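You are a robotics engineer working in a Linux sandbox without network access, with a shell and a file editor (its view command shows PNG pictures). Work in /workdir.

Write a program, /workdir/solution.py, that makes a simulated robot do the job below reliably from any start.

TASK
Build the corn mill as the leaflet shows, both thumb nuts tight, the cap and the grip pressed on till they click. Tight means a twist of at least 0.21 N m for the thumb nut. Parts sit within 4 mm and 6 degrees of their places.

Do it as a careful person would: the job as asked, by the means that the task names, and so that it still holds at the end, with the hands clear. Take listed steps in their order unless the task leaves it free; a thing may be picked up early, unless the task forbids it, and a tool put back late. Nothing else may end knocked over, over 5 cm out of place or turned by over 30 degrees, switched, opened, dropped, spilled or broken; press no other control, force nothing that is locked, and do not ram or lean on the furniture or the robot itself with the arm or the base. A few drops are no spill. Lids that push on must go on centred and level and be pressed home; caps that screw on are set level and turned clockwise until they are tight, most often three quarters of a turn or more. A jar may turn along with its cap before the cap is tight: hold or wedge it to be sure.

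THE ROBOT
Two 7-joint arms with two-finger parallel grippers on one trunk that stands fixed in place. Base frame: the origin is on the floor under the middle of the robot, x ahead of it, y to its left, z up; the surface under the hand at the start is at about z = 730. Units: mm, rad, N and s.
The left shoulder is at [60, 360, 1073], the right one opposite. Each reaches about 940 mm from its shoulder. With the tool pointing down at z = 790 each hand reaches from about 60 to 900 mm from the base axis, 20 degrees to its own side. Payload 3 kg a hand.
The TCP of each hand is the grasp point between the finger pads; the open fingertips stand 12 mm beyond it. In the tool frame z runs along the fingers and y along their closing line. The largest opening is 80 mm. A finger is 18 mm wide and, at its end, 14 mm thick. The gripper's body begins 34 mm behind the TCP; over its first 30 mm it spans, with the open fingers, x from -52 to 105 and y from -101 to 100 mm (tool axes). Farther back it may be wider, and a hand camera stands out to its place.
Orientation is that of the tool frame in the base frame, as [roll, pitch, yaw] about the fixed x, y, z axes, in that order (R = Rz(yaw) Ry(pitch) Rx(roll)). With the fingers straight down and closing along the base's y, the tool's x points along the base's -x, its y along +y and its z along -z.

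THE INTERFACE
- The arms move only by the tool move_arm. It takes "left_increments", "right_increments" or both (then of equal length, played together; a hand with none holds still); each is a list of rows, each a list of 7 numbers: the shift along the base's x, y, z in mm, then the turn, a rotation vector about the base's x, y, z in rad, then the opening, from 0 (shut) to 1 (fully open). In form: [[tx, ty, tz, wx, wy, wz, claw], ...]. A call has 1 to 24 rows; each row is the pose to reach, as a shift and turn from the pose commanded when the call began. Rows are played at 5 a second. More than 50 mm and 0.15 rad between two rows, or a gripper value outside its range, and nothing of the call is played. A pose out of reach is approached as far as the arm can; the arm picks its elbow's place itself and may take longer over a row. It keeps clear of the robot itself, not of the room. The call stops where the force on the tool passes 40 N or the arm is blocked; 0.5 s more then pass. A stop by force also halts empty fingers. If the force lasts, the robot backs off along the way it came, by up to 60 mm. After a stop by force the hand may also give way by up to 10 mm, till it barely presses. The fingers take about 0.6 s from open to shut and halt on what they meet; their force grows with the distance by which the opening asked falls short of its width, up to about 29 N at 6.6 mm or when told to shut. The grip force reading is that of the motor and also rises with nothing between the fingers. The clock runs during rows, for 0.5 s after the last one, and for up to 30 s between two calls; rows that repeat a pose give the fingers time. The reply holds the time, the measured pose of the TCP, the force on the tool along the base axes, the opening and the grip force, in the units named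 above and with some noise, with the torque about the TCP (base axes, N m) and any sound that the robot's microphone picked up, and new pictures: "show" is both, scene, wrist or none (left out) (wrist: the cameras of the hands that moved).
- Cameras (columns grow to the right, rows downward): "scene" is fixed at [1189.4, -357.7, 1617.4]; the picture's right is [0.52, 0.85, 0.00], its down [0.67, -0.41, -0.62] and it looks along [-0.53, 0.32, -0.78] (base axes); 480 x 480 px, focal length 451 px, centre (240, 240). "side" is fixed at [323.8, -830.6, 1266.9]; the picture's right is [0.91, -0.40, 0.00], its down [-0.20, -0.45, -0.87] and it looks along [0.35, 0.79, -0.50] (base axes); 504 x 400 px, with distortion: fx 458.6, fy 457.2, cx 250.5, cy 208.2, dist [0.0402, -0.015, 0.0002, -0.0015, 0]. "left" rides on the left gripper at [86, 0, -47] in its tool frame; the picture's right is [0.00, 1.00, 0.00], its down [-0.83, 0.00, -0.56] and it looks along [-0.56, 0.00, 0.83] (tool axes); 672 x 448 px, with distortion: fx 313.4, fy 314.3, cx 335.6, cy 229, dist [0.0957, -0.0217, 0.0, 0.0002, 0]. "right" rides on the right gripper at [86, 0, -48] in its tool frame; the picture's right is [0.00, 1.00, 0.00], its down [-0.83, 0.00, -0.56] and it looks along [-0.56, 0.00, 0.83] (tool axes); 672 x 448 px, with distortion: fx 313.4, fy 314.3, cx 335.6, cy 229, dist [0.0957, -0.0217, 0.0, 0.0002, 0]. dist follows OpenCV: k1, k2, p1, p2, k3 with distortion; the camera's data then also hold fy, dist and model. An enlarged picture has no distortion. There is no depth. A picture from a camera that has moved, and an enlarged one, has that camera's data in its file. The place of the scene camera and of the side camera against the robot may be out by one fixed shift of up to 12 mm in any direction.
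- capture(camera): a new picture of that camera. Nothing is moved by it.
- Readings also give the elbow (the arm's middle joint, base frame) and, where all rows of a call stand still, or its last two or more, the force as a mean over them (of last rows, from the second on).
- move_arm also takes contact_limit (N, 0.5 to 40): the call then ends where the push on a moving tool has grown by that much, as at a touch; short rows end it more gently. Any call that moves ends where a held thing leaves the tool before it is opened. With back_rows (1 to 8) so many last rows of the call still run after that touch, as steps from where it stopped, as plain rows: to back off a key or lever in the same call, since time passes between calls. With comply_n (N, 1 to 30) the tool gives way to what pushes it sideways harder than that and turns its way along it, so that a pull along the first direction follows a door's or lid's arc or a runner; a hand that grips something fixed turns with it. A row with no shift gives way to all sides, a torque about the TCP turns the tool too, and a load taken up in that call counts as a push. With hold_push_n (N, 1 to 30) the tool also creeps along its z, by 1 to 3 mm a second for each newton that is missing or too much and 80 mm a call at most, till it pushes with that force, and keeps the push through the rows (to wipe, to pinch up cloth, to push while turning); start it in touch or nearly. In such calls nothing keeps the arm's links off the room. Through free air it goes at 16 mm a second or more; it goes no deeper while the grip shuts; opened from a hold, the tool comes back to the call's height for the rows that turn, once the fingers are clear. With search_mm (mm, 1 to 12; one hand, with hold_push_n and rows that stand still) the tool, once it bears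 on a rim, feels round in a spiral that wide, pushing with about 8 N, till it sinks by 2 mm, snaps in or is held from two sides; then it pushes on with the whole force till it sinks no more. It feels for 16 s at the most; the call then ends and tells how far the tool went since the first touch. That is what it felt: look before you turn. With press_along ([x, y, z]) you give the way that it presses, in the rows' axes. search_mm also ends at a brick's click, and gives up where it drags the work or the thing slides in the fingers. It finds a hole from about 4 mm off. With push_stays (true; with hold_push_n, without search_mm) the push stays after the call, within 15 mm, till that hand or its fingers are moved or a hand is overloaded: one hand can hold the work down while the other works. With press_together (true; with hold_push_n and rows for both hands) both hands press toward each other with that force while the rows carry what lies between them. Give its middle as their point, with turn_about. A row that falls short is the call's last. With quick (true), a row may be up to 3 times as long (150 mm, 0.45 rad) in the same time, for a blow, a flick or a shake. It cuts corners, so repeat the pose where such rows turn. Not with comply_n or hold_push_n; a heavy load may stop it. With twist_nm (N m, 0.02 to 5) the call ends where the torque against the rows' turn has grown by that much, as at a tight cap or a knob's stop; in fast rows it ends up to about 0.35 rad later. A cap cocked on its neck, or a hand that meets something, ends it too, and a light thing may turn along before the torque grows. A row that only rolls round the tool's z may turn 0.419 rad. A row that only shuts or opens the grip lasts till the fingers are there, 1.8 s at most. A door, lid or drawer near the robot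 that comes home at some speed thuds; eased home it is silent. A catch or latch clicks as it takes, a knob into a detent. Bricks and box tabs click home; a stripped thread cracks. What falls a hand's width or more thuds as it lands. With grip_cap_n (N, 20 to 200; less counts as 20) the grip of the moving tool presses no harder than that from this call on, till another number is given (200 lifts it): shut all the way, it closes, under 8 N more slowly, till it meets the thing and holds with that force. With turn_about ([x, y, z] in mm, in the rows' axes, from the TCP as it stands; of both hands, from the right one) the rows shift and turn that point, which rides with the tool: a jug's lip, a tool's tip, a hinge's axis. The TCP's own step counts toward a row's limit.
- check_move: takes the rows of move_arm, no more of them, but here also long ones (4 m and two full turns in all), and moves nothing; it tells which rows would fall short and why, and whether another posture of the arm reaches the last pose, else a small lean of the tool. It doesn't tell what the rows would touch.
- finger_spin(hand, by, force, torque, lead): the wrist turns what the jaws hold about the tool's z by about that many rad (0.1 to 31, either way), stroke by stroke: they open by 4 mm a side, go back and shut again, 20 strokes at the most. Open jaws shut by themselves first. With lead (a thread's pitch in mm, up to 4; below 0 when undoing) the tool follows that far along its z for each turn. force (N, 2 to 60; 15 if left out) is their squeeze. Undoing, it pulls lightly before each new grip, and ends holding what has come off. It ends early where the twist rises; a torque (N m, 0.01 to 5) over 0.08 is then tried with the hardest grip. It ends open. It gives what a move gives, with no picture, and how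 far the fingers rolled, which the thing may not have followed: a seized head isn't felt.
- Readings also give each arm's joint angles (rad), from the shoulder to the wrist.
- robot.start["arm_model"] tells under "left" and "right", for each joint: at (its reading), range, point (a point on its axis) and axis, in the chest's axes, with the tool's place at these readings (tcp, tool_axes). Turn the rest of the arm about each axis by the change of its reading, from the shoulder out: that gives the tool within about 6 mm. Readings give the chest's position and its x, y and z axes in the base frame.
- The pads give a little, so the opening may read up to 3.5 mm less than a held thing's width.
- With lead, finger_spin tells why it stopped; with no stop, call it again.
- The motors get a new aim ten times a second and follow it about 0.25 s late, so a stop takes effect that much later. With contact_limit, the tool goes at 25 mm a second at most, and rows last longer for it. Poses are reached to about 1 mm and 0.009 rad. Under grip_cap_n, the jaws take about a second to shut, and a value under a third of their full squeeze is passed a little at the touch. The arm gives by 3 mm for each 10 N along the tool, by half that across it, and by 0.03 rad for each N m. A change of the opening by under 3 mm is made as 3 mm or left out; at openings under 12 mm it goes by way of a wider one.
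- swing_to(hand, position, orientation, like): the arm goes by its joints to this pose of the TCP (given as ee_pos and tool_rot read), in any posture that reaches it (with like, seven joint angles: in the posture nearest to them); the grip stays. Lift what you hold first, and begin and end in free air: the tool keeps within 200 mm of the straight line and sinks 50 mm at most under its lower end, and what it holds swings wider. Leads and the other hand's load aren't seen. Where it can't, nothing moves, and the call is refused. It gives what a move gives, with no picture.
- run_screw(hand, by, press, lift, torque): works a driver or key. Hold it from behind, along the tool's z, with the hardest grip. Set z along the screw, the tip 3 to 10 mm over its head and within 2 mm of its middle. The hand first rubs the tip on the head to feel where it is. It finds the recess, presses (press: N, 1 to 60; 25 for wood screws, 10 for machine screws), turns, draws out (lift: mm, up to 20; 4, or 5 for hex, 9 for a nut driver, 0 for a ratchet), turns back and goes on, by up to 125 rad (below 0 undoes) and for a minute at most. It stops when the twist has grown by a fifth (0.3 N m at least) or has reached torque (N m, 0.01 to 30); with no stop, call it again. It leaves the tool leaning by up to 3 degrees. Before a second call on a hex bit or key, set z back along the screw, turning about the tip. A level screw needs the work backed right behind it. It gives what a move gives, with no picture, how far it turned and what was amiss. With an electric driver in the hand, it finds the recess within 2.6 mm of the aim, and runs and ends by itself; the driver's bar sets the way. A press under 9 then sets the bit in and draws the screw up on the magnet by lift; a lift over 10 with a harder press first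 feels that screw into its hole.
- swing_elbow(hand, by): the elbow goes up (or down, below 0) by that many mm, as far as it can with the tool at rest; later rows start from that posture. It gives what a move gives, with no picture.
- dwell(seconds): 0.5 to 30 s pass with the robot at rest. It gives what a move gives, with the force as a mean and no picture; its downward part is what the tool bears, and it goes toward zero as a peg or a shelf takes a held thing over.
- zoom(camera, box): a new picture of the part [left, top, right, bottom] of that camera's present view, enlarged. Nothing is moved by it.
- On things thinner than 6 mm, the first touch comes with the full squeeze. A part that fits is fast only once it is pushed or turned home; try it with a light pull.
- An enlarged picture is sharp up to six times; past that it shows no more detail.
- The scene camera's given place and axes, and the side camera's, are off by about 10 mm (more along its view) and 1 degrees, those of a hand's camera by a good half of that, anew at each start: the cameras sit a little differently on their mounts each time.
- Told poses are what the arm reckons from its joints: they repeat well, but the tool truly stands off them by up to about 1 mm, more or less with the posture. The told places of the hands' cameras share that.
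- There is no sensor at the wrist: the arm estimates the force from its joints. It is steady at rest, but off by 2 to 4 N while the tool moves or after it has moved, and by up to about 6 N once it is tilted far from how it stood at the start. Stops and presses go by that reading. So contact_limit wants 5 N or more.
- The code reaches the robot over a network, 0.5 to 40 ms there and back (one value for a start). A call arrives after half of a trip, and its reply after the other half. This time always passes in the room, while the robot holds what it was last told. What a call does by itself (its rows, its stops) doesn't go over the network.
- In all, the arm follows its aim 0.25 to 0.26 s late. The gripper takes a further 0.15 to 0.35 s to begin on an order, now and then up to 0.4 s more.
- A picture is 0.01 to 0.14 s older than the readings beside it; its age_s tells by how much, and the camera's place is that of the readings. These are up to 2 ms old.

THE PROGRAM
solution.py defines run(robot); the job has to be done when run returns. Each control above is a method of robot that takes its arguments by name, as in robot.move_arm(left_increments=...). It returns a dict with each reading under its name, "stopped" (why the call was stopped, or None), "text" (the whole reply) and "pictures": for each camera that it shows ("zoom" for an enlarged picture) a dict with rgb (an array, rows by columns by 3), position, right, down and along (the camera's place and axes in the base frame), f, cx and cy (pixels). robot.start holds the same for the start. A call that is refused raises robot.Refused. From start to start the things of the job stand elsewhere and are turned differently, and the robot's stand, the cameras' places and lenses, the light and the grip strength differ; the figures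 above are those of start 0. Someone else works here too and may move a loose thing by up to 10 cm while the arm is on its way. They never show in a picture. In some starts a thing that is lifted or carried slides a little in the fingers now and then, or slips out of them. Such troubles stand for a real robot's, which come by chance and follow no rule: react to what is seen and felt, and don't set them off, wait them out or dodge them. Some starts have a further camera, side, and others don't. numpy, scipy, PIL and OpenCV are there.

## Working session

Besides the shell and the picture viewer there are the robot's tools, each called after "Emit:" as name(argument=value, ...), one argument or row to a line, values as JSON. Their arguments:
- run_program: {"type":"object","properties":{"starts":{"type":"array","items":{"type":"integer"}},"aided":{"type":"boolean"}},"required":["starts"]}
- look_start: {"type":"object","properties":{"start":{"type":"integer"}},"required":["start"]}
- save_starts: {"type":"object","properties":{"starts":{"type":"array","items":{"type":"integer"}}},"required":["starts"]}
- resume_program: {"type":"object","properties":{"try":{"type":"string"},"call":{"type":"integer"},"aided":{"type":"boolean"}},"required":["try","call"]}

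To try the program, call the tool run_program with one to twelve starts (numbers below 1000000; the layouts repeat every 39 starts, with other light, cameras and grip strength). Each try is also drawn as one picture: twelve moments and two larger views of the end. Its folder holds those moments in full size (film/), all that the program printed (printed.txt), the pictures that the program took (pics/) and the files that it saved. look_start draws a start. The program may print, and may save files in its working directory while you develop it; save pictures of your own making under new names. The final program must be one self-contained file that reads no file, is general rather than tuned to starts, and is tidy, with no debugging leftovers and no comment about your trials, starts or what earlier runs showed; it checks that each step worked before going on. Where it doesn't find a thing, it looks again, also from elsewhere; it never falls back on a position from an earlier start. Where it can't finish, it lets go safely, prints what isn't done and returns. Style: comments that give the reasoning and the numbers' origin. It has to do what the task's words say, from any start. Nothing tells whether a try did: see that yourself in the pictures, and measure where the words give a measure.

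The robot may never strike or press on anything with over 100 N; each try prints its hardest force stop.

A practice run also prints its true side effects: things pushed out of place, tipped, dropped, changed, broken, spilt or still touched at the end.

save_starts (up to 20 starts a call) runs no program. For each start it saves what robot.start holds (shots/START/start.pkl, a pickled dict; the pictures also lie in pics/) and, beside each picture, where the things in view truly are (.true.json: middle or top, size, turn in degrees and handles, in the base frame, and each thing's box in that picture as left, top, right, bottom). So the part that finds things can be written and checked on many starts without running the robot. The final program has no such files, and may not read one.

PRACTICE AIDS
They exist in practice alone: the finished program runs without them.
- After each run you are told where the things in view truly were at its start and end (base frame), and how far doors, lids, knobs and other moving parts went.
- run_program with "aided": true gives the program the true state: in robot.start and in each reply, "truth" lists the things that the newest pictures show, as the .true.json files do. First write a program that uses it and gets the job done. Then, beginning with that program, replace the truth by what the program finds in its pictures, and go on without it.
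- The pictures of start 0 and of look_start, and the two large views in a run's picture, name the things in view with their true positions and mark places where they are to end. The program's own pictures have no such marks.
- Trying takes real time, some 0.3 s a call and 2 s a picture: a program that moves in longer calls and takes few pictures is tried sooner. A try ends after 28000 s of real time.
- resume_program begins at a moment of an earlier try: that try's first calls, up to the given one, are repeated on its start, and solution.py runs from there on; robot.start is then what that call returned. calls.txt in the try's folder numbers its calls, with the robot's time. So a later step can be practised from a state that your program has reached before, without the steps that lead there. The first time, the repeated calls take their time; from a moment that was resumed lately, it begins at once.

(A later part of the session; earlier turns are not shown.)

View /workdir/m1.png

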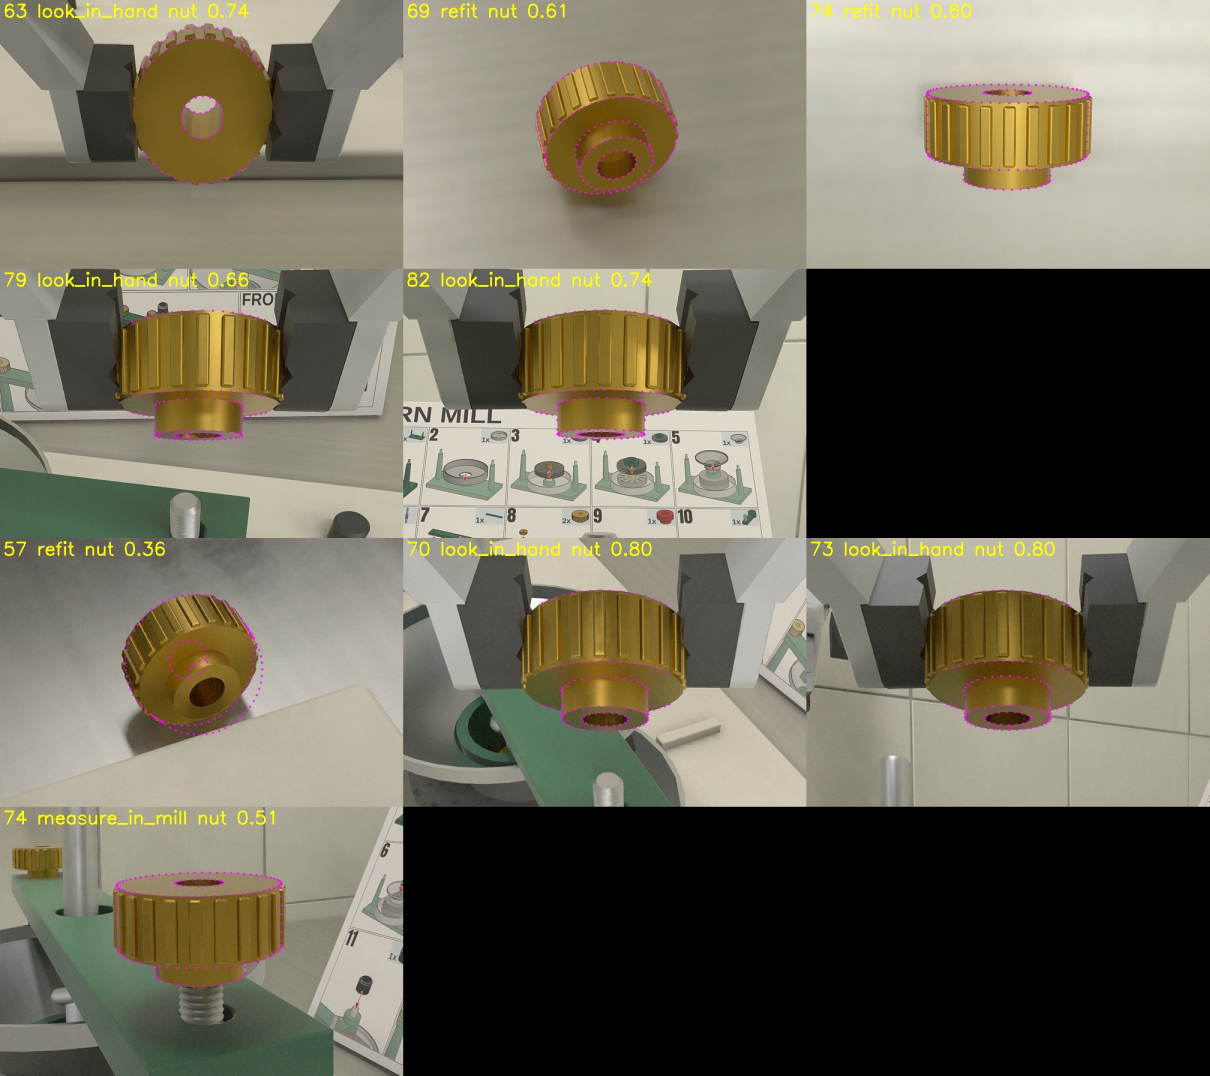

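```bash
cd /workdir && wc -l src/*.py && cat src/a_head.py src/b_shapes.py src/c_parts.py
```

```text
    95 src/a_head.py
   161 src/b_shapes.py
    64 src/c_parts.py
   153 src/d_view.py
   168 src/e_fit.py
   197 src/f_arm.py
   285 src/g_world.py
   226 src/h_plan.py
   726 src/i_build.py
  2075 total
import collections
import contextlib
import copy
import functools
import itertools
import re

import cv2
import numpy as np
from scipy import ndimage
from scipy.optimize import least_squares
from scipy.spatial.transform import Rotation

# ----------------------------------------------------------------------------------------------
# Poses: 4 x 4 matrices in the base frame, in mm
# ----------------------------------------------------------------------------------------------

UP = np.array([0.0, 0.0, 1.0])
DOWN = np.diag([-1.0, 1.0, -1.0])  # the tool's axes with the fingers down, camera toward the robot


def unit(v):
    v = np.asarray(v, float)
    return v / np.maximum(np.linalg.norm(v, axis=-1, keepdims=True), 1e-12)


def rot(vector):
    return cv2.Rodrigues(np.asarray(vector, float))[0]


def rotvec(R):
    return Rotation.from_matrix(R).as_rotvec()


def rot_z(angle):
    return rot(UP * angle)


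def rot_between(a, b):
    """The smallest rotation that takes direction a to direction b."""
    a, b = unit(a), unit(b)
    axis = np.cross(a, b)
    if np.linalg.norm(axis) < 1e-9 and a @ b < 0:
        axis = np.cross(a, [0.6, 0.8, 0.0]) * 1e-9
    return rot(unit(axis) * np.arctan2(np.linalg.norm(axis), a @ b))


def wrap(angle, period=2 * np.pi):
    return (angle + period / 2) % period - period / 2


def pose(p=(0, 0, 0), R=np.eye(3)):
    T = np.eye(4)
    T[:3, :3], T[:3, 3] = R, p
    return T


def inv(T):
    return pose(-T[:3, :3].T @ T[:3, 3], T[:3, :3].T)


def apply(T, points):
    return np.asarray(points, float) @ T[:3, :3].T + T[:3, 3]


def shifted(T, by):
    return pose(T[:3, 3] + by, T[:3, :3])


def turned(T, R, about):
    """A pose rotated about a point."""
    return pose(about, R) @ pose(-np.asarray(about, float)) @ T


def heading(T):
    """The direction of a pose's x axis about the vertical."""
    return np.arctan2(T[1, 0], T[0, 0])


def tilt(T):
    """The angle between a pose's z axis and the vertical, in degrees."""
    return np.degrees(np.arccos(np.clip(T[2, 2], -1, 1)))


def tool_axes(yaw, lean=(0, 0, 0)):
    """Fingers down, turned by yaw about the vertical, then leaned by a level rotation vector."""
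    return rot(lean) @ rot_z(yaw) @ DOWN


def yaw_and_lean(R):
    lean = rot_between(-UP, R[:, 2])
    level = lean.T @ R @ DOWN
    return np.arctan2(level[1, 0], level[0, 0]), rotvec(lean)


# ----------------------------------------------------------------------------------------------
# Shapes: what a camera should see of a part (edges, coloured surface) and what the part hides
# ----------------------------------------------------------------------------------------------

GRAZE = 0.8  # mm: a surface this close to an edge is the edge's own and does not hide it


def outside(*gaps):
    """The distance from a solid, given the distances from its faces; negative inside."""
    return np.sqrt(sum(np.maximum(gap, 0) ** 2 for gap in gaps)) + np.minimum(functools.reduce(np.maximum, gaps), 0)


class Lathe:
    """A solid of revolution. The profile lists (radius, height) anticlockwise round its section;
    a third entry marks a corner that shows no clear edge."""

    def __init__(self, colour, profile, at=(0, 0)):
        self.colour = colour
        self.at = np.array([*at, 0.0])
        self.sharp = [len(corner) == 2 and corner[0] > 0 for corner in profile]
        self.a = np.array([corner[:2] for corner in profile], float)
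        self.b = np.roll(self.a, -1, axis=0)
        t = np.linspace(0, 2 * np.pi, 24, endpoint=False)
        self.hull = np.vstack([np.c_[r * np.cos(t), r * np.sin(t), 0 * t + z] for r, z in self.a]) + self.at

    def edges(self, eye, step):
        """Points and tangents on the corner circles and on the outlines seen from eye."""
        eye = eye - self.at
        points, tangents = [], []
        for (r, z), (r1, z1), sharp in zip(self.a, self.b, self.sharp):
            if sharp:
                t = np.linspace(0, 2 * np.pi, max(16, int(2 * np.pi * r / step)), endpoint=False)
                points.append(np.c_[r * np.cos(t), r * np.sin(t), 0 * t + z])
                tangents.append(np.c_[-np.sin(t), np.cos(t), 0 * t])
            if z1 - z > 2.5 and r > 0:
                # The outline is where the sight line is tangent to this cone.
                c = (r + (r1 - r) / (z1 - z) * (eye[2] - z)) / (np.hypot(*eye[:2]) + 1e-9)
                count = max(2, int((z1 - z) / step))
                s = (np.arange(count)[:, None] + 0.5) / count
                for side in (-1, 1) if abs(c) < 0.97 else ():
                    t = np.arctan2(eye[1], eye[0]) + side * np.arccos(c)
                    low = np.array([r * np.cos(t), r * np.sin(t), z])
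                    high = np.array([r1 * np.cos(t), r1 * np.sin(t), z1])
                    points.append(low + s * (high - low))
                    tangents.append(np.tile(unit(high - low), (count, 1)))
        if not points:
            return np.zeros((0, 3)), np.zeros((0, 3))
        return np.vstack(points) + self.at, np.vstack(tangents)

    def surface(self, step):
        points = [np.zeros((0, 3))]
        for a, b in zip(self.a, self.b):
            count = int(np.linalg.norm(b - a) / step + 0.7) if a[0] + b[0] > 0 else 0
            for r, z in a + (np.arange(count)[:, None] + 0.5) / max(count, 1) * (b - a):
                t = np.linspace(0, 2 * np.pi, max(4, int(2 * np.pi * r / step)), endpoint=False)
                points.append(np.c_[r * np.cos(t), r * np.sin(t), 0 * t + z])
        return np.vstack(points) + self.at

    def hides(self, eye, points):
        """Which sight lines from the points to eye cross one of the cones or flat rings."""
        p, d = points - self.at, unit(eye - points)
        length = np.linalg.norm(eye - points, axis=1)
        dd, pd, pp = (d[:, :2] ** 2).sum(1), (p[:, :2] * d[:, :2]).sum(1), (p[:, :2] ** 2).sum(1)
        hit = np.zeros(len(p), bool)
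        with np.errstate(all="ignore"):
            for (r0, z0), (r1, z1) in zip(self.a, self.b):
                if z0 == z1:
                    t = (z0 - p[:, 2]) / d[:, 2]
                    r = np.sqrt(pp + 2 * t * pd + t * t * dd)
                    hit |= (t > GRAZE) & (t < length) & ((r - r0) * (r - r1) <= 0)
                elif r0 + r1 > 0:
                    slope = (r1 - r0) / (z1 - z0)
                    r, dr = r0 + slope * (p[:, 2] - z0), slope * d[:, 2]
                    a, b, c = dd - dr * dr, pd - r * dr, pp - r * r
                    root = np.sqrt(b * b - a * c)
                    for t in ((-b - root) / a, (-b + root) / a):
                        z = p[:, 2] + t * d[:, 2]
                        hit |= (t > GRAZE) & (t < length) & ((z - z0) * (z - z1) <= 0)
        return hit

    def distance(self, points):
        """Distance to the solid with its bores and hollows filled; negative inside."""
        p = points - self.at
        (_, low), (radius, high) = self.a.min(0), self.a.max(0)
        return outside(np.hypot(p[:, 0], p[:, 1]) - radius, np.maximum(low - p[:, 2], p[:, 2] - high))


class Box:
    def __init__(self, colour, x, y, z):
        self.colour = colour
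        self.low, self.high = np.array([x, y, z], float).T
        self.hull = self.surface(max(self.high - self.low) / 8, rim=True)

    def edges(self, eye, step):
        points, tangents = [], []
        for k in range(3):
            count = max(1, int((self.high[k] - self.low[k]) / step))
            for ends in itertools.product((0, 1), repeat=2):
                line = np.tile(np.where(np.insert(ends, k, 0), self.high, self.low), (count, 1))
                line[:, k] += (np.arange(count) + 0.5) / count * (self.high[k] - self.low[k])
                points.append(line)
                tangents.append(np.tile(np.eye(3)[k], (count, 1)))
        return np.vstack(points), np.vstack(tangents)

    def surface(self, step, rim=False):
        """Points on the faces: the middles of a grid's cells, or with rim its nodes."""
        size = self.high - self.low
        counts = np.maximum(1, np.round(size / step)).astype(int)
        ticks = [np.arange(n + 1) / n if rim else (np.arange(n) + 0.5) / n for n in counts]
        faces = [np.stack(np.meshgrid(*ticks[:k], [0, 1], *ticks[k + 1:]), -1).reshape(-1, 3) for k in range(3)]
        return self.low + np.unique(np.vstack(faces), axis=0) * size

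    def hides(self, eye, points):
        d = unit(eye - points) + 1e-12
        t0, t1 = (self.low - points) / d, (self.high - points) / d
        enter, leave = np.minimum(t0, t1).max(1), np.maximum(t0, t1).min(1)
        return (leave > np.maximum(enter, GRAZE)) & (enter < np.linalg.norm(eye - points, axis=1))

    def distance(self, points):
        return outside(*np.maximum(self.low - points, points - self.high).T)


class Shape:
    """A rigid thing made of lathes and boxes. Its origin is at its foot, z along its axis."""

    def __init__(self, *solids):
        self.solids = solids
        self.hull = np.vstack([solid.hull for solid in solids])
        self.middle = (self.hull.min(0) + self.hull.max(0)) / 2
        self.radius = np.linalg.norm(self.hull - self.middle, axis=1).max()
        self.step = np.clip(self.radius / 12, 1.5, 5.0)  # a few hundred edge points for any size
        self.round = all(isinstance(solid, Lathe) and not solid.at.any() for solid in solids)
        patches = [solid.surface(2 * self.step) for solid in solids]
        self.skin = np.vstack(patches)
        self.skin_colour = np.repeat([solid.colour for solid in solids], [len(p) for p in patches])

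    def edges(self, eye):
        step = min(self.step, max(1.5, np.linalg.norm(eye - self.middle) / 55))  # finer from close by
        points, tangents = zip(*(solid.edges(eye, step) for solid in self.solids))
        return np.vstack(points), np.vstack(tangents)

    def hides(self, eye, points):
        return np.any([solid.hides(eye, points) for solid in self.solids], axis=0)

    def distance(self, points):
        return np.min([solid.distance(points) for solid in self.solids], axis=0)


def hidden(things, eye, points):
    """Which points are hidden from eye by any of the (shape, pose) pairs."""
    mask = np.zeros(len(points), bool)
    sight = unit(points - eye)
    for shape, T in things:
        to_middle = apply(T, shape.middle) - eye
        near = ~mask & (to_middle @ to_middle - (sight @ to_middle) ** 2 < shape.radius ** 2)
        if near.any():
            back = inv(T)
            mask[near] = shape.hides(apply(back, eye), apply(back, points[near]))
    return mask


# ----------------------------------------------------------------------------------------------
# The parts and the hand, in mm. The sizes were measured in enlarged, calibrated pictures.
# ----------------------------------------------------------------------------------------------

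def bore_mouth(radius, z, at):
    """The mouth of a hole in a box: an edge to look for, with no body."""
    return Lathe("green", [(radius, z), (radius + 0.01, z, 0)], at)


def post(x):
    return [Lathe("green", [(0, 18), (10.9, 18, 0), (8, 140), (0, 140)], (x, 0)),
            Lathe("steel", [(0, 140), (4, 140), (4, 161, 0), (3, 162), (0, 162)], (x, 0))]


STUD_X, STUD_TOP, PIN_X = 108.0, 162.0, 64.0
PEG = [Lathe("green", [(0, 18), (21.9, 18), (21.9, 37, 0), (19.9, 40), (0, 40)]),
       Lathe("steel", [(0, 40), (12, 40, 0), (12, 49, 0), (9.5, 52), (0, 52)])]

SHAPES = {
    # The plate is 18 mm thick; its rounded edge shows 2 mm lower.
    "base": Shape(Box("green", (-124.8, 124.8), (-59.7, 59.7), (0, 16)), *PEG, *post(-STUD_X), *post(STUD_X)),
    "peg": Shape(*PEG), "post": Shape(*post(0)), "posts": Shape(*post(-STUD_X), *post(STUD_X)),
    "pan": Shape(Lathe("steel", [(22.6, 0), (82, 0), (82, 34), (79, 34), (79, 4), (22.6, 4)])),
    "bed": Shape(Lathe("stone", [(12.6, 0), (55, 0), (55, 22), (13, 22, 0), (6.6, 22, 0), (6.6, 12, 0), (12.6, 12, 0)]),
                 Lathe("brass", [(6.6, 22, 0), (13, 22), (13, 42), (6.6, 42)])),
    "runner": Shape(Lathe("stone", [(13.8, 0), (55, 0), (55, 22), (21.8, 22, 0), (21.8, 12, 0), (13.8, 12)]),
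                    Lathe("green", [(21.8, 22, 0), (27, 22), (27, 42), (21.8, 42)])),
    "hopper": Shape(Lathe("steel", [(29.5, 0), (31.5, 0, 0), (31.5, 17, 0), (64, 44), (64, 50), (62.4, 50),
                                    (62.4, 44.1), (29.5, 17.9)])),
    # The shaft's worm, from 40 to 80 mm, has no plain outline and is left out.
    "shaft": Shape(Lathe("steel", [(0, 0), (4.5, 0), (6, 1.5, 0), (6, 40, 0), (0, 40)]),
                   Lathe("steel", [(0, 80), (6, 80, 0), (6, 139.5, 0), (4.5, 141), (0, 141)])),
    # The bridge is 10 mm thick; its rounded edge shows 0.7 mm lower.
    "bridge": Shape(Box("green", (-124, 124), (-16, 16), (0, 9.3)), bore_mouth(10.6, 10, (0, 0)),
                    bore_mouth(4.7, 10, (-STUD_X, 0)), bore_mouth(4.7, 10, (STUD_X, 0))),
    "bore": Shape(bore_mouth(10.6, 10, (0, 0))),
    "nut": Shape(Lathe("brass", [(4.3, 0), (8, 0), (8, 5), (14.5, 5), (14.5, 16), (4.3, 16)])),
    "bush": Shape(Lathe("red", [(6.5, 0), (10, 0), (10, 9), (15.5, 9), (15.5, 19), (6.5, 19)])),
    "crank": Shape(Lathe("green", [(6.3, 0), (14.5, 0), (14.5, 20), (6.3, 20)]),
                   Box("green", (12, 73.8), (-8.7, 8.7), (2, 11.3)),
                   Lathe("steel", [(0, 12), (5, 12), (5, 38.5, 0), (3.5, 40), (0, 40)], (PIN_X, 0))),
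    "cap": Shape(Lathe("black", [(6.3, 0), (12, 0), (12, 16), (10, 18), (0, 18), (0, 10), (6.3, 10, 0)])),
    "grip": Shape(Lathe("wood", [(5.3, 0), (12, 0), (12, 40, 0), (10, 42), (0, 42), (0, 29), (5.3, 29, 0)])),
}
BOARD = Shape(Box("cream", (-170, 170), (-440, 440), (-12, 0)))
TABLE_Z, BOARD_Z = 730.0, 742.0
RESTS = 8.0  # the height of the two bars on the board on which the bridge lies
COUNTER_Z = 1030.0  # the counter to the right of the table, with what stands on it
TABLE_HALF = 545.0  # from the middle of the board to the wall on the left and to the table's right edge

# The shaft's socket on the board, with the foot of the shaft as its origin.
SOCKET = Shape(Lathe("cream", [(7, 0, 0), (14, 0), (14, 26), (7, 26)]))

# One finger with its pad's face at y = 0, a little oversize: the part of a picture that it covers.
FINGER = Shape(Box("black", (-10.5, 10.5), (-1, 16), (-12, 13.5)), Box("steel", (-12, 12), (0, 34), (-40, -8)))
# For clearances: a finger at its true size; the hand's body, its camera, the box at its back, the wrist.
FINGER_POINTS = np.vstack([Box("", (-9, 9), (0, 14), (-8, 12)).surface(6, rim=True),
                           Box("", (-10, 10), (8, 28), (-34, -14)).surface(8, rim=True)])
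HAND = Shape(Box("", (-24, 24), (-102, 102), (-150, -34)), Box("", (24, 106), (-18, 18), (-100, -43)),
             Box("", (-53, -24), (-20, 20), (-85, -40)),
             Lathe("", [(0, -290), (52, -290), (47, -150), (47, -100), (30, -60), (0, -60)]))
HAND_POINTS = np.vstack([box.surface(10, rim=True) for box in HAND.solids[:3]] + [HAND.solids[3].surface(16)])
```

```bash
cd /workdir && cat src/d_view.py src/e_fit.py
```

```text
# ----------------------------------------------------------------------------------------------
# Pictures and model fitting
# ----------------------------------------------------------------------------------------------

# The hand camera's nominal pose in the tool frame (columns: the picture's right, down, along).
CAMERA = pose((85.7, 0.0, -47.5), np.array([[0, 1, 0], [-0.8268, 0, -0.5625], [-0.5625, 0, 0.8268]]).T)


# The paints as log(red / green) and log(blue / green), with the board as white, and their spreads.
PAINTS = {"green": (-0.5, -0.2, 0.3, 0.3), "brass": (0.23, -0.95, 0.25, 0.45), "red": (0.95, -0.07, 0.45, 0.4),
          "wood": (0.23, -0.32, 0.13, 0.2), "stone": (0.0, 0.02, 0.13, 0.17), "black": (0.0, 0.05, 0.16, 0.22)}
DARK = {"stone": -0.5, "black": -0.8}  # the log of the brightness, against the board's, that these stay under


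class View:
    """One picture of a hand camera with the camera's true pose."""

    def __init__(self, picture, mount, white, gap):
        axes = np.array([picture["right"], picture["down"], picture["along"]], float).T
        self.told = pose(picture["position"], Rotation.from_matrix(axes).as_matrix())
        self.rgb = np.asarray(picture["rgb"])
        self.size = np.array(self.rgb.shape[1::-1])
        self.f = np.array([picture["f"], picture.get("fy", picture["f"])])
        self.centre = np.array([picture["cx"], picture["cy"]]) - 0.5  # pixel centres are whole numbers
        self.k1, self.k2 = picture.get("dist", (0, 0))[:2]
        self.white, self.gap = white, gap
        self.set_mount(mount)

    def smooth(self):
        return cv2.GaussianBlur(self.rgb.astype(np.float32), (0, 0), 0.8)

    def tensor(self):
        """The colour gradient's strength by direction, spread over about 1.5 mm or pixels."""
        blur = np.clip(self.f[0] / 500, 1.0, 3.0)
        log = cv2.GaussianBlur(np.log(self.smooth + 25), (0, 0), blur)
        gx, gy = (cv2.Sobel(log, -1, *order, scale=blur / 8) for order in ((1, 0), (0, 1)))
        return cv2.GaussianBlur(np.dstack([(gx * gx).sum(2), (gx * gy).sum(2), (gy * gy).sum(2)]), (0, 0), blur * 0.8)

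    def free(self):
        """1 where the fingers do not cover the picture."""
        tool = self.told @ inv(CAMERA)
        return self.uncovered([(FINGER, tool @ pose(R=rot_z(turn)) @ pose((0, self.gap / 2, 0))) for turn in (0, np.pi)])

    def uncovered(self, things):
        mask = np.ones(self.rgb.shape[:2], np.uint8)
        for shape, T in things:
            for solid in shape.solids:
                points = apply(T, solid.hull)
                points = points[(points - self.eye) @ self.T[:3, 2] > 15]
                if len(points) > 2:
                    cv2.fillConvexPoly(mask, cv2.convexHull(self.project(points).astype(np.int32)), 0)
        return mask

    def paint(self, colour, pixels):
        """How well the pixels show a paint, from 0 to 1."""
        log = np.log((sample(self.smooth, pixels) + 4) / self.white)
        red, blue, red_spread, blue_spread = PAINTS[colour]
        off = ((log[..., 0] - log[..., 1] - red) / red_spread) ** 2 + ((log[..., 2] - log[..., 1] - blue) / blue_spread) ** 2
        return np.clip(1.6 - off, 0, 1) * np.clip((DARK.get(colour, 9) - log[..., 1]) / 0.25 + 0.5, 0, 1)

    def set_mount(self, mount):
        self.mount, self.T = mount, self.told @ mount
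        self.eye = self.T[:3, 3]
        self.__dict__.pop("free", None)

    def project(self, points):
        v = (points - self.eye) @ self.T[:3, :3]
        u = v[..., :2] / np.maximum(v[..., 2:], 1.0)
        r2 = np.minimum((u * u).sum(-1, keepdims=True), 2.0)
        return u * (1 + self.k1 * r2 + self.k2 * r2 * r2) * self.f + self.centre

    def local_rays(self, pixels):
        u = seen = (np.asarray(pixels, float) - self.centre) / self.f
        for _ in range(6):
            r2 = (u * u).sum(-1, keepdims=True)
            u = seen / (1 + self.k1 * r2 + self.k2 * r2 * r2)
        return unit(np.concatenate([u, np.ones_like(u[..., :1])], -1))

    def rays(self, pixels):
        return self.local_rays(pixels) @ self.T[:3, :3].T

    def at_height(self, pixels, z):
        rays = self.rays(pixels)
        return self.eye + rays * (z - self.eye[2]) / np.minimum(rays[..., 2:], -1e-3)

    def shows(self, pixels, mask=None):
        """Which pixels lie in the picture and not on the fingers."""
        within = np.clip(pixels, 3, self.size - 4)
        column, row = np.moveaxis(within.astype(int), -1, 0)
        return (within == pixels).all(-1) & ((self.free if mask is None else mask)[row, column] > 0)

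    def scale(self, point):
        """Pixels per mm at a point."""
        return self.f[0] / max((point - self.eye) @ self.T[:3, 2], 20.0)


def sample(image, pixels):
    """Bilinear samples of an image at an array of pixels of shape (rows, columns, 2)."""
    return cv2.remap(image, pixels.astype(np.float32), None, cv2.INTER_LINEAR, borderMode=cv2.BORDER_REPLICATE)


def white_of(views):
    """The colour of the board and the table, which fill the brighter part of these pictures."""
    pixels = np.vstack([view.smooth[:280:4, ::4].reshape(-1, 3) for view in views]) + 4
    return np.median(pixels[pixels[:, 1] > np.percentile(pixels[:, 1], 55)], axis=0)


def calibrate(views):
    """The camera's offset from its told pose: the one that makes the sight lines of features that
    are matched between pictures meet. Also returns the features' places."""
    sift = cv2.SIFT_create(2500, contrastThreshold=0.012, enable_precise_upscale=True)
    features = []
    for view in views:
        keys, descriptors = sift.detectAndCompute(cv2.cvtColor(view.rgb, cv2.COLOR_RGB2GRAY), view.free)
        features.append((np.array([key.pt for key in keys]), descriptors))
    first, second, rays = [], [], []
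    for i, j in itertools.combinations(range(len(views)), 2):
        (a, da), (b, db) = features[i], features[j]
        if min(len(a), len(b)) < 10 or np.linalg.norm(views[i].eye - views[j].eye) < 30:
            continue
        for best, other in cv2.BFMatcher().knnMatch(da, db, k=2):
            u, v = a[best.queryIdx], b[best.trainIdx]
            if best.distance < 0.72 * other.distance and np.linalg.norm(u - v) > 5:  # not the fingers
                first.append(i)
                second.append(j)
                rays.append([views[i].local_rays(u), views[j].local_rays(v)])
    rays, told = np.array(rays).reshape(-1, 2, 3), np.array([view.told for view in views])

    def meet(x):
        T = told @ pose(x[:3], rot(x[3:]))
        a = np.einsum("nij,nj->ni", T[first, :3, :3], rays[:, 0])
        b = np.einsum("nij,nj->ni", T[second, :3, :3], rays[:, 1])
        base, normal = T[second, :3, 3] - T[first, :3, 3], np.cross(a, b)
        depth = (np.cross(base, b) * normal).sum(1) / ((normal ** 2).sum(1) + 1e-12)
        return (unit(normal) * base).sum(1), depth, T[first, :3, 3] + a * depth[:, None], normal

    x = np.zeros(6)
    spread = np.array([6, 6, 8, 0.01, 0.01, 0.01])  # how far the task says that a mount is out
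    _, depth, _, normal = meet(x)
    good = (depth > 100) & (depth < 800) & (np.linalg.norm(normal, axis=1) > 0.08)
    if good.sum() < 30:
        return np.eye(4), np.zeros((0, 3))
    for softness in (4.0, 1.5, 0.4):
        x = least_squares(lambda x: np.r_[meet(x)[0][good], 0.3 * x / spread], x,
                          loss="cauchy", f_scale=softness, x_scale=spread).x
    miss, _, places, _ = meet(x)
    good &= abs(miss) < 1.5
    return pose(x[:3], rot(x[3:])), places[good]


# Qualities of a fit in an enlarged picture: a right one has 0.7 to 0.99, a wrong one mostly under 0.4.
SEEN, GOOD = 0.45, 0.85


def visible(view, points, things):
    keep = view.shows(view.project(points)) & ((points - view.eye) @ view.T[:3, 2] > 20)
    keep[keep] = ~hidden(things, view.eye, points[keep])
    return keep


def model_edges(view, shape, T, others):
    """The visible edge points of a shape: in its own frame, as pixels, and their normals there."""
    local, tangents = shape.edges(apply(inv(T), view.eye))
    keep = visible(view, apply(T, local), [(shape, T), *others])
    local, tangents = local[keep], tangents[keep]
    pixels = view.project(apply(T, local))
    along = unit(view.project(apply(T, local + 0.1 * tangents)) - pixels)
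    return local, pixels, along[:, ::-1] * [-1, 1]


def share_shown(view, shape, T, others):
    """The share of a shape's edges that a camera sees; the shape itself hides about half of them."""
    return len(model_edges(view, shape, T, others)[0]) / len(shape.edges(apply(inv(T), view.eye))[0])


def nearest_edges(view, pixels, normals, reach):
    """Looks across each model edge, up to reach pixels either way. Returns the offset of the
    best step in colour there and its weight, from 0 (none) to 1 (a clear step)."""
    pitch = max(0.5, reach / 14)
    span = max(1, round(1.3 / pitch))
    count = int(reach / pitch) + span + 2
    offsets = np.arange(-count, count + 1) * pitch
    across = pixels[:, None] + offsets[:, None] * normals[:, None]
    along = normals[:, None, ::-1] * [-1, 1]
    profile = sum(sample(view.smooth, across + k * along) for k in (-3, -1.5, 0, 1.5, 3)) / 5
    step = np.linalg.norm(profile[:, 2 * span:] - profile[:, :-2 * span], axis=2)
    # Divided by the brightness, an edge is as strong in shade as in light.
    contrast = (step / (profile[:, span:-span].mean(2) + 25))[:, 1:-1]
    offsets = offsets[span + 1:-span - 1]
    peak = (step[:, 1:-1] >= step[:, :-2]) & (step[:, 1:-1] > step[:, 2:])
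    weight = np.clip((contrast - 0.03) / 0.1, 0, 1) * peak
    merit = weight * np.sqrt(np.minimum(contrast, 0.4)) * np.exp(-1.2 * (offsets / reach) ** 2)
    rows, best = np.arange(len(step)), merit.argmax(1)
    before, top, after = (step[rows, best + k] for k in range(3))
    fine = np.clip(0.5 * (before - after) / np.minimum(before - 2 * top + after, -1e-6), -0.5, 0.5)
    return offsets[best] + fine * pitch, weight[rows, best]


def fit(shape, T, views, others=(), reach=3.0, spread=(5, 5, 5, 0.2, 0.2, 0.2), axes=np.eye(3), pivot=None,
        prior=None, remount=False):
    """Moves a shape from T till its edges lie on those of the pictures, looking first reach mm far
    and then ever nearer. Spread tells how far it is likely to be from the prior pose (or T), along
    and about the axes (mm, rad) through the pivot, a point of the shape. With remount, the mount
    of the camera that took the views is corrected as well."""
    prior, mount = T if prior is None else prior, views[0].mount
    pivot = shape.middle if pivot is None else pivot
    weigh = np.kron(np.eye(2), axes) / spread
    stiffness = np.zeros((12, 12))
    stiffness[:6, :6] = weigh @ weigh.T
    stiffness[6:, 6:] = np.diag(1 / np.square([2, 2, 2, 0.003, 0.003, 0.003]))  # what calibrate leaves open
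    size = 12 if remount else 6
    for reach in np.geomspace(reach, 0.4, 5).repeat(2):
        middle, back = apply(T, pivot), inv(views[0].mount) @ mount
        H = stiffness.copy()
        g = stiffness @ np.r_[apply(prior, pivot) - middle, rotvec(prior[:3, :3] @ T[:3, :3].T),
                              back[:3, 3], rotvec(back[:3, :3])]
        for view in views:
            local, pixels, normals = model_edges(view, shape, T, others)
            if len(local) < 6:
                continue
            scale, points, R = view.scale(apply(T, shape.middle)), apply(T, local), view.T[:3, :3]
            within = max(reach * scale, 2.5)
            offsets, weights = nearest_edges(view, pixels, normals, within)
            shift = np.stack([((view.project(points + e) - pixels) * normals).sum(1) * 10 for e in np.eye(3) / 10], 1)
            J = np.c_[shift, np.cross(points - middle, shift), -shift @ R, -np.cross(points - view.eye, shift) @ R]
            # Errors of neighbouring points go together, so a picture counts as 60 points at the most.
            weights = weights / (1 + (2.5 * offsets / within) ** 2) ** 2
            weights = weights * min(1, 60 / len(local)) / (0.5 + 0.1 * scale) ** 2
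            H += J.T @ (J * weights[:, None])
            g += J.T @ (weights * offsets)
        step = np.linalg.solve(H[:size, :size], g[:size])
        T = shifted(turned(T, rot(step[3:6]), middle), step[:3])
        for view in views if remount else ():
            view.set_mount(view.mount @ pose(step[6:9], rot(step[9:])))
    return T


def quality(shape, T, views, others=()):
    """From 0 to 1: the share of the expected edges that is there, times that of the expected paint."""
    edges, paints = [], {colour: [] for colour in PAINTS}
    for view in views:
        local, pixels, normals = model_edges(view, shape, T, others)
        if len(local) < 6:
            continue
        tolerance = 1.0 + 0.2 * view.scale(apply(T, shape.middle))
        offsets, weights = nearest_edges(view, pixels, normals, 2 * tolerance)
        edges.extend(np.sqrt(weights) * np.exp(-0.5 * (offsets / tolerance) ** 2))
        skin = apply(T, shape.skin)
        seen = visible(view, skin, [(shape, T), *others])
        for colour in PAINTS:
            chosen = seen & (shape.skin_colour == colour)
            if chosen.any():
                paints[colour].extend(view.paint(colour, view.project(skin[chosen])[None])[0])
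    if len(edges) < 15:
        return 0.0
    return np.mean(edges) * min([1.0] + [np.mean(shares) + 0.2 for shares in paints.values() if len(shares) > 8])


def best_fit(shape, starts, views, others, enough=GOOD, **options):
    """Fits a shape from one start after the other till it fits well. Returns the best pose and its quality."""
    best = (None, -1.0)
    for T in starts:
        T = fit(shape, T, views, others, **options)
        best = max(best, (T, quality(shape, T, views, others)), key=lambda pair: pair[1])
        if best[1] > enough:
            break
    return best


def close_fit(shape, starts, view, others, spread, axes=np.eye(3), pivot=None, **options):
    """Fits a shape to an enlarged picture. There an edge is easily caught by its neighbour, so a poor fit is
    begun again from poses scattered round the best one so far and round the likeliest start, the first."""
    pivot, chance = shape.middle if pivot is None else pivot, np.random.default_rng(0)
    options.update(spread=spread, axes=axes, pivot=pivot)

    def merit(T, seen):
        off = np.r_[(apply(T, pivot) - apply(starts[0], pivot)) @ axes, rotvec(T[:3, :3] @ starts[0][:3, :3].T) @ axes]
        return seen - min(0.012 * np.linalg.norm(off / spread), 0.08)

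    best = best_fit(shape, starts, [view], others, **options)
    for count, size in enumerate([0, 0.4] + [1, 0.4, 1, 1] * 4):
        if best[1] > GOOD:
            break
        prior, off = starts[0] if count % 2 else best[0], size * chance.normal(size=6) * spread
        start = shifted(turned(prior, rot(axes @ off[3:]), apply(prior, pivot)), axes @ off[:3])
        T = fit(shape, start, [view], others, prior=prior, **options)
        found = T, quality(shape, T, [view], others)
        best = found if merit(*found) > merit(*best) + 0.02 else best  # less than that is noise
    return best


def square(half, step):
    """Level shifts on a grid."""
    ticks = np.arange(-(half // step), half // step + 1) * step
    return np.array([(x, y, 0.0) for x in ticks for y in ticks])


def slide(shape, T, views, others, shifts):
    """Tries a shape at each of the shifts. Returns the pose whose edges show best, and that score."""
    total, count = np.zeros(len(shifts)), np.zeros(len(shifts))
    for view in views:
        local, _, normals = model_edges(view, shape, T, others)
        if len(local) < 6:
            continue
        thin = len(local) // 70 + 1
        pixels = view.project(apply(T, local[::thin]) + shifts[:, None])
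        xx, xy, yy = np.moveaxis(sample(view.tensor, pixels), -1, 0)
        nx, ny = normals[::thin].T
        across = np.maximum(xx * nx * nx + 2 * xy * nx * ny + yy * ny * ny, 0)
        # An edge is a change across the expected line and none along it; texture has both.
        strength = np.clip((np.sqrt(across) - np.sqrt(np.maximum(xx + yy - across, 0))) / 0.04, 0, 1)
        shown = view.shows(pixels)
        total += (strength * shown).sum(1)
        count += shown.sum(1)
    score = total / (count + 30)
    return shifted(T, shifts[score.argmax()]), score.max()
```

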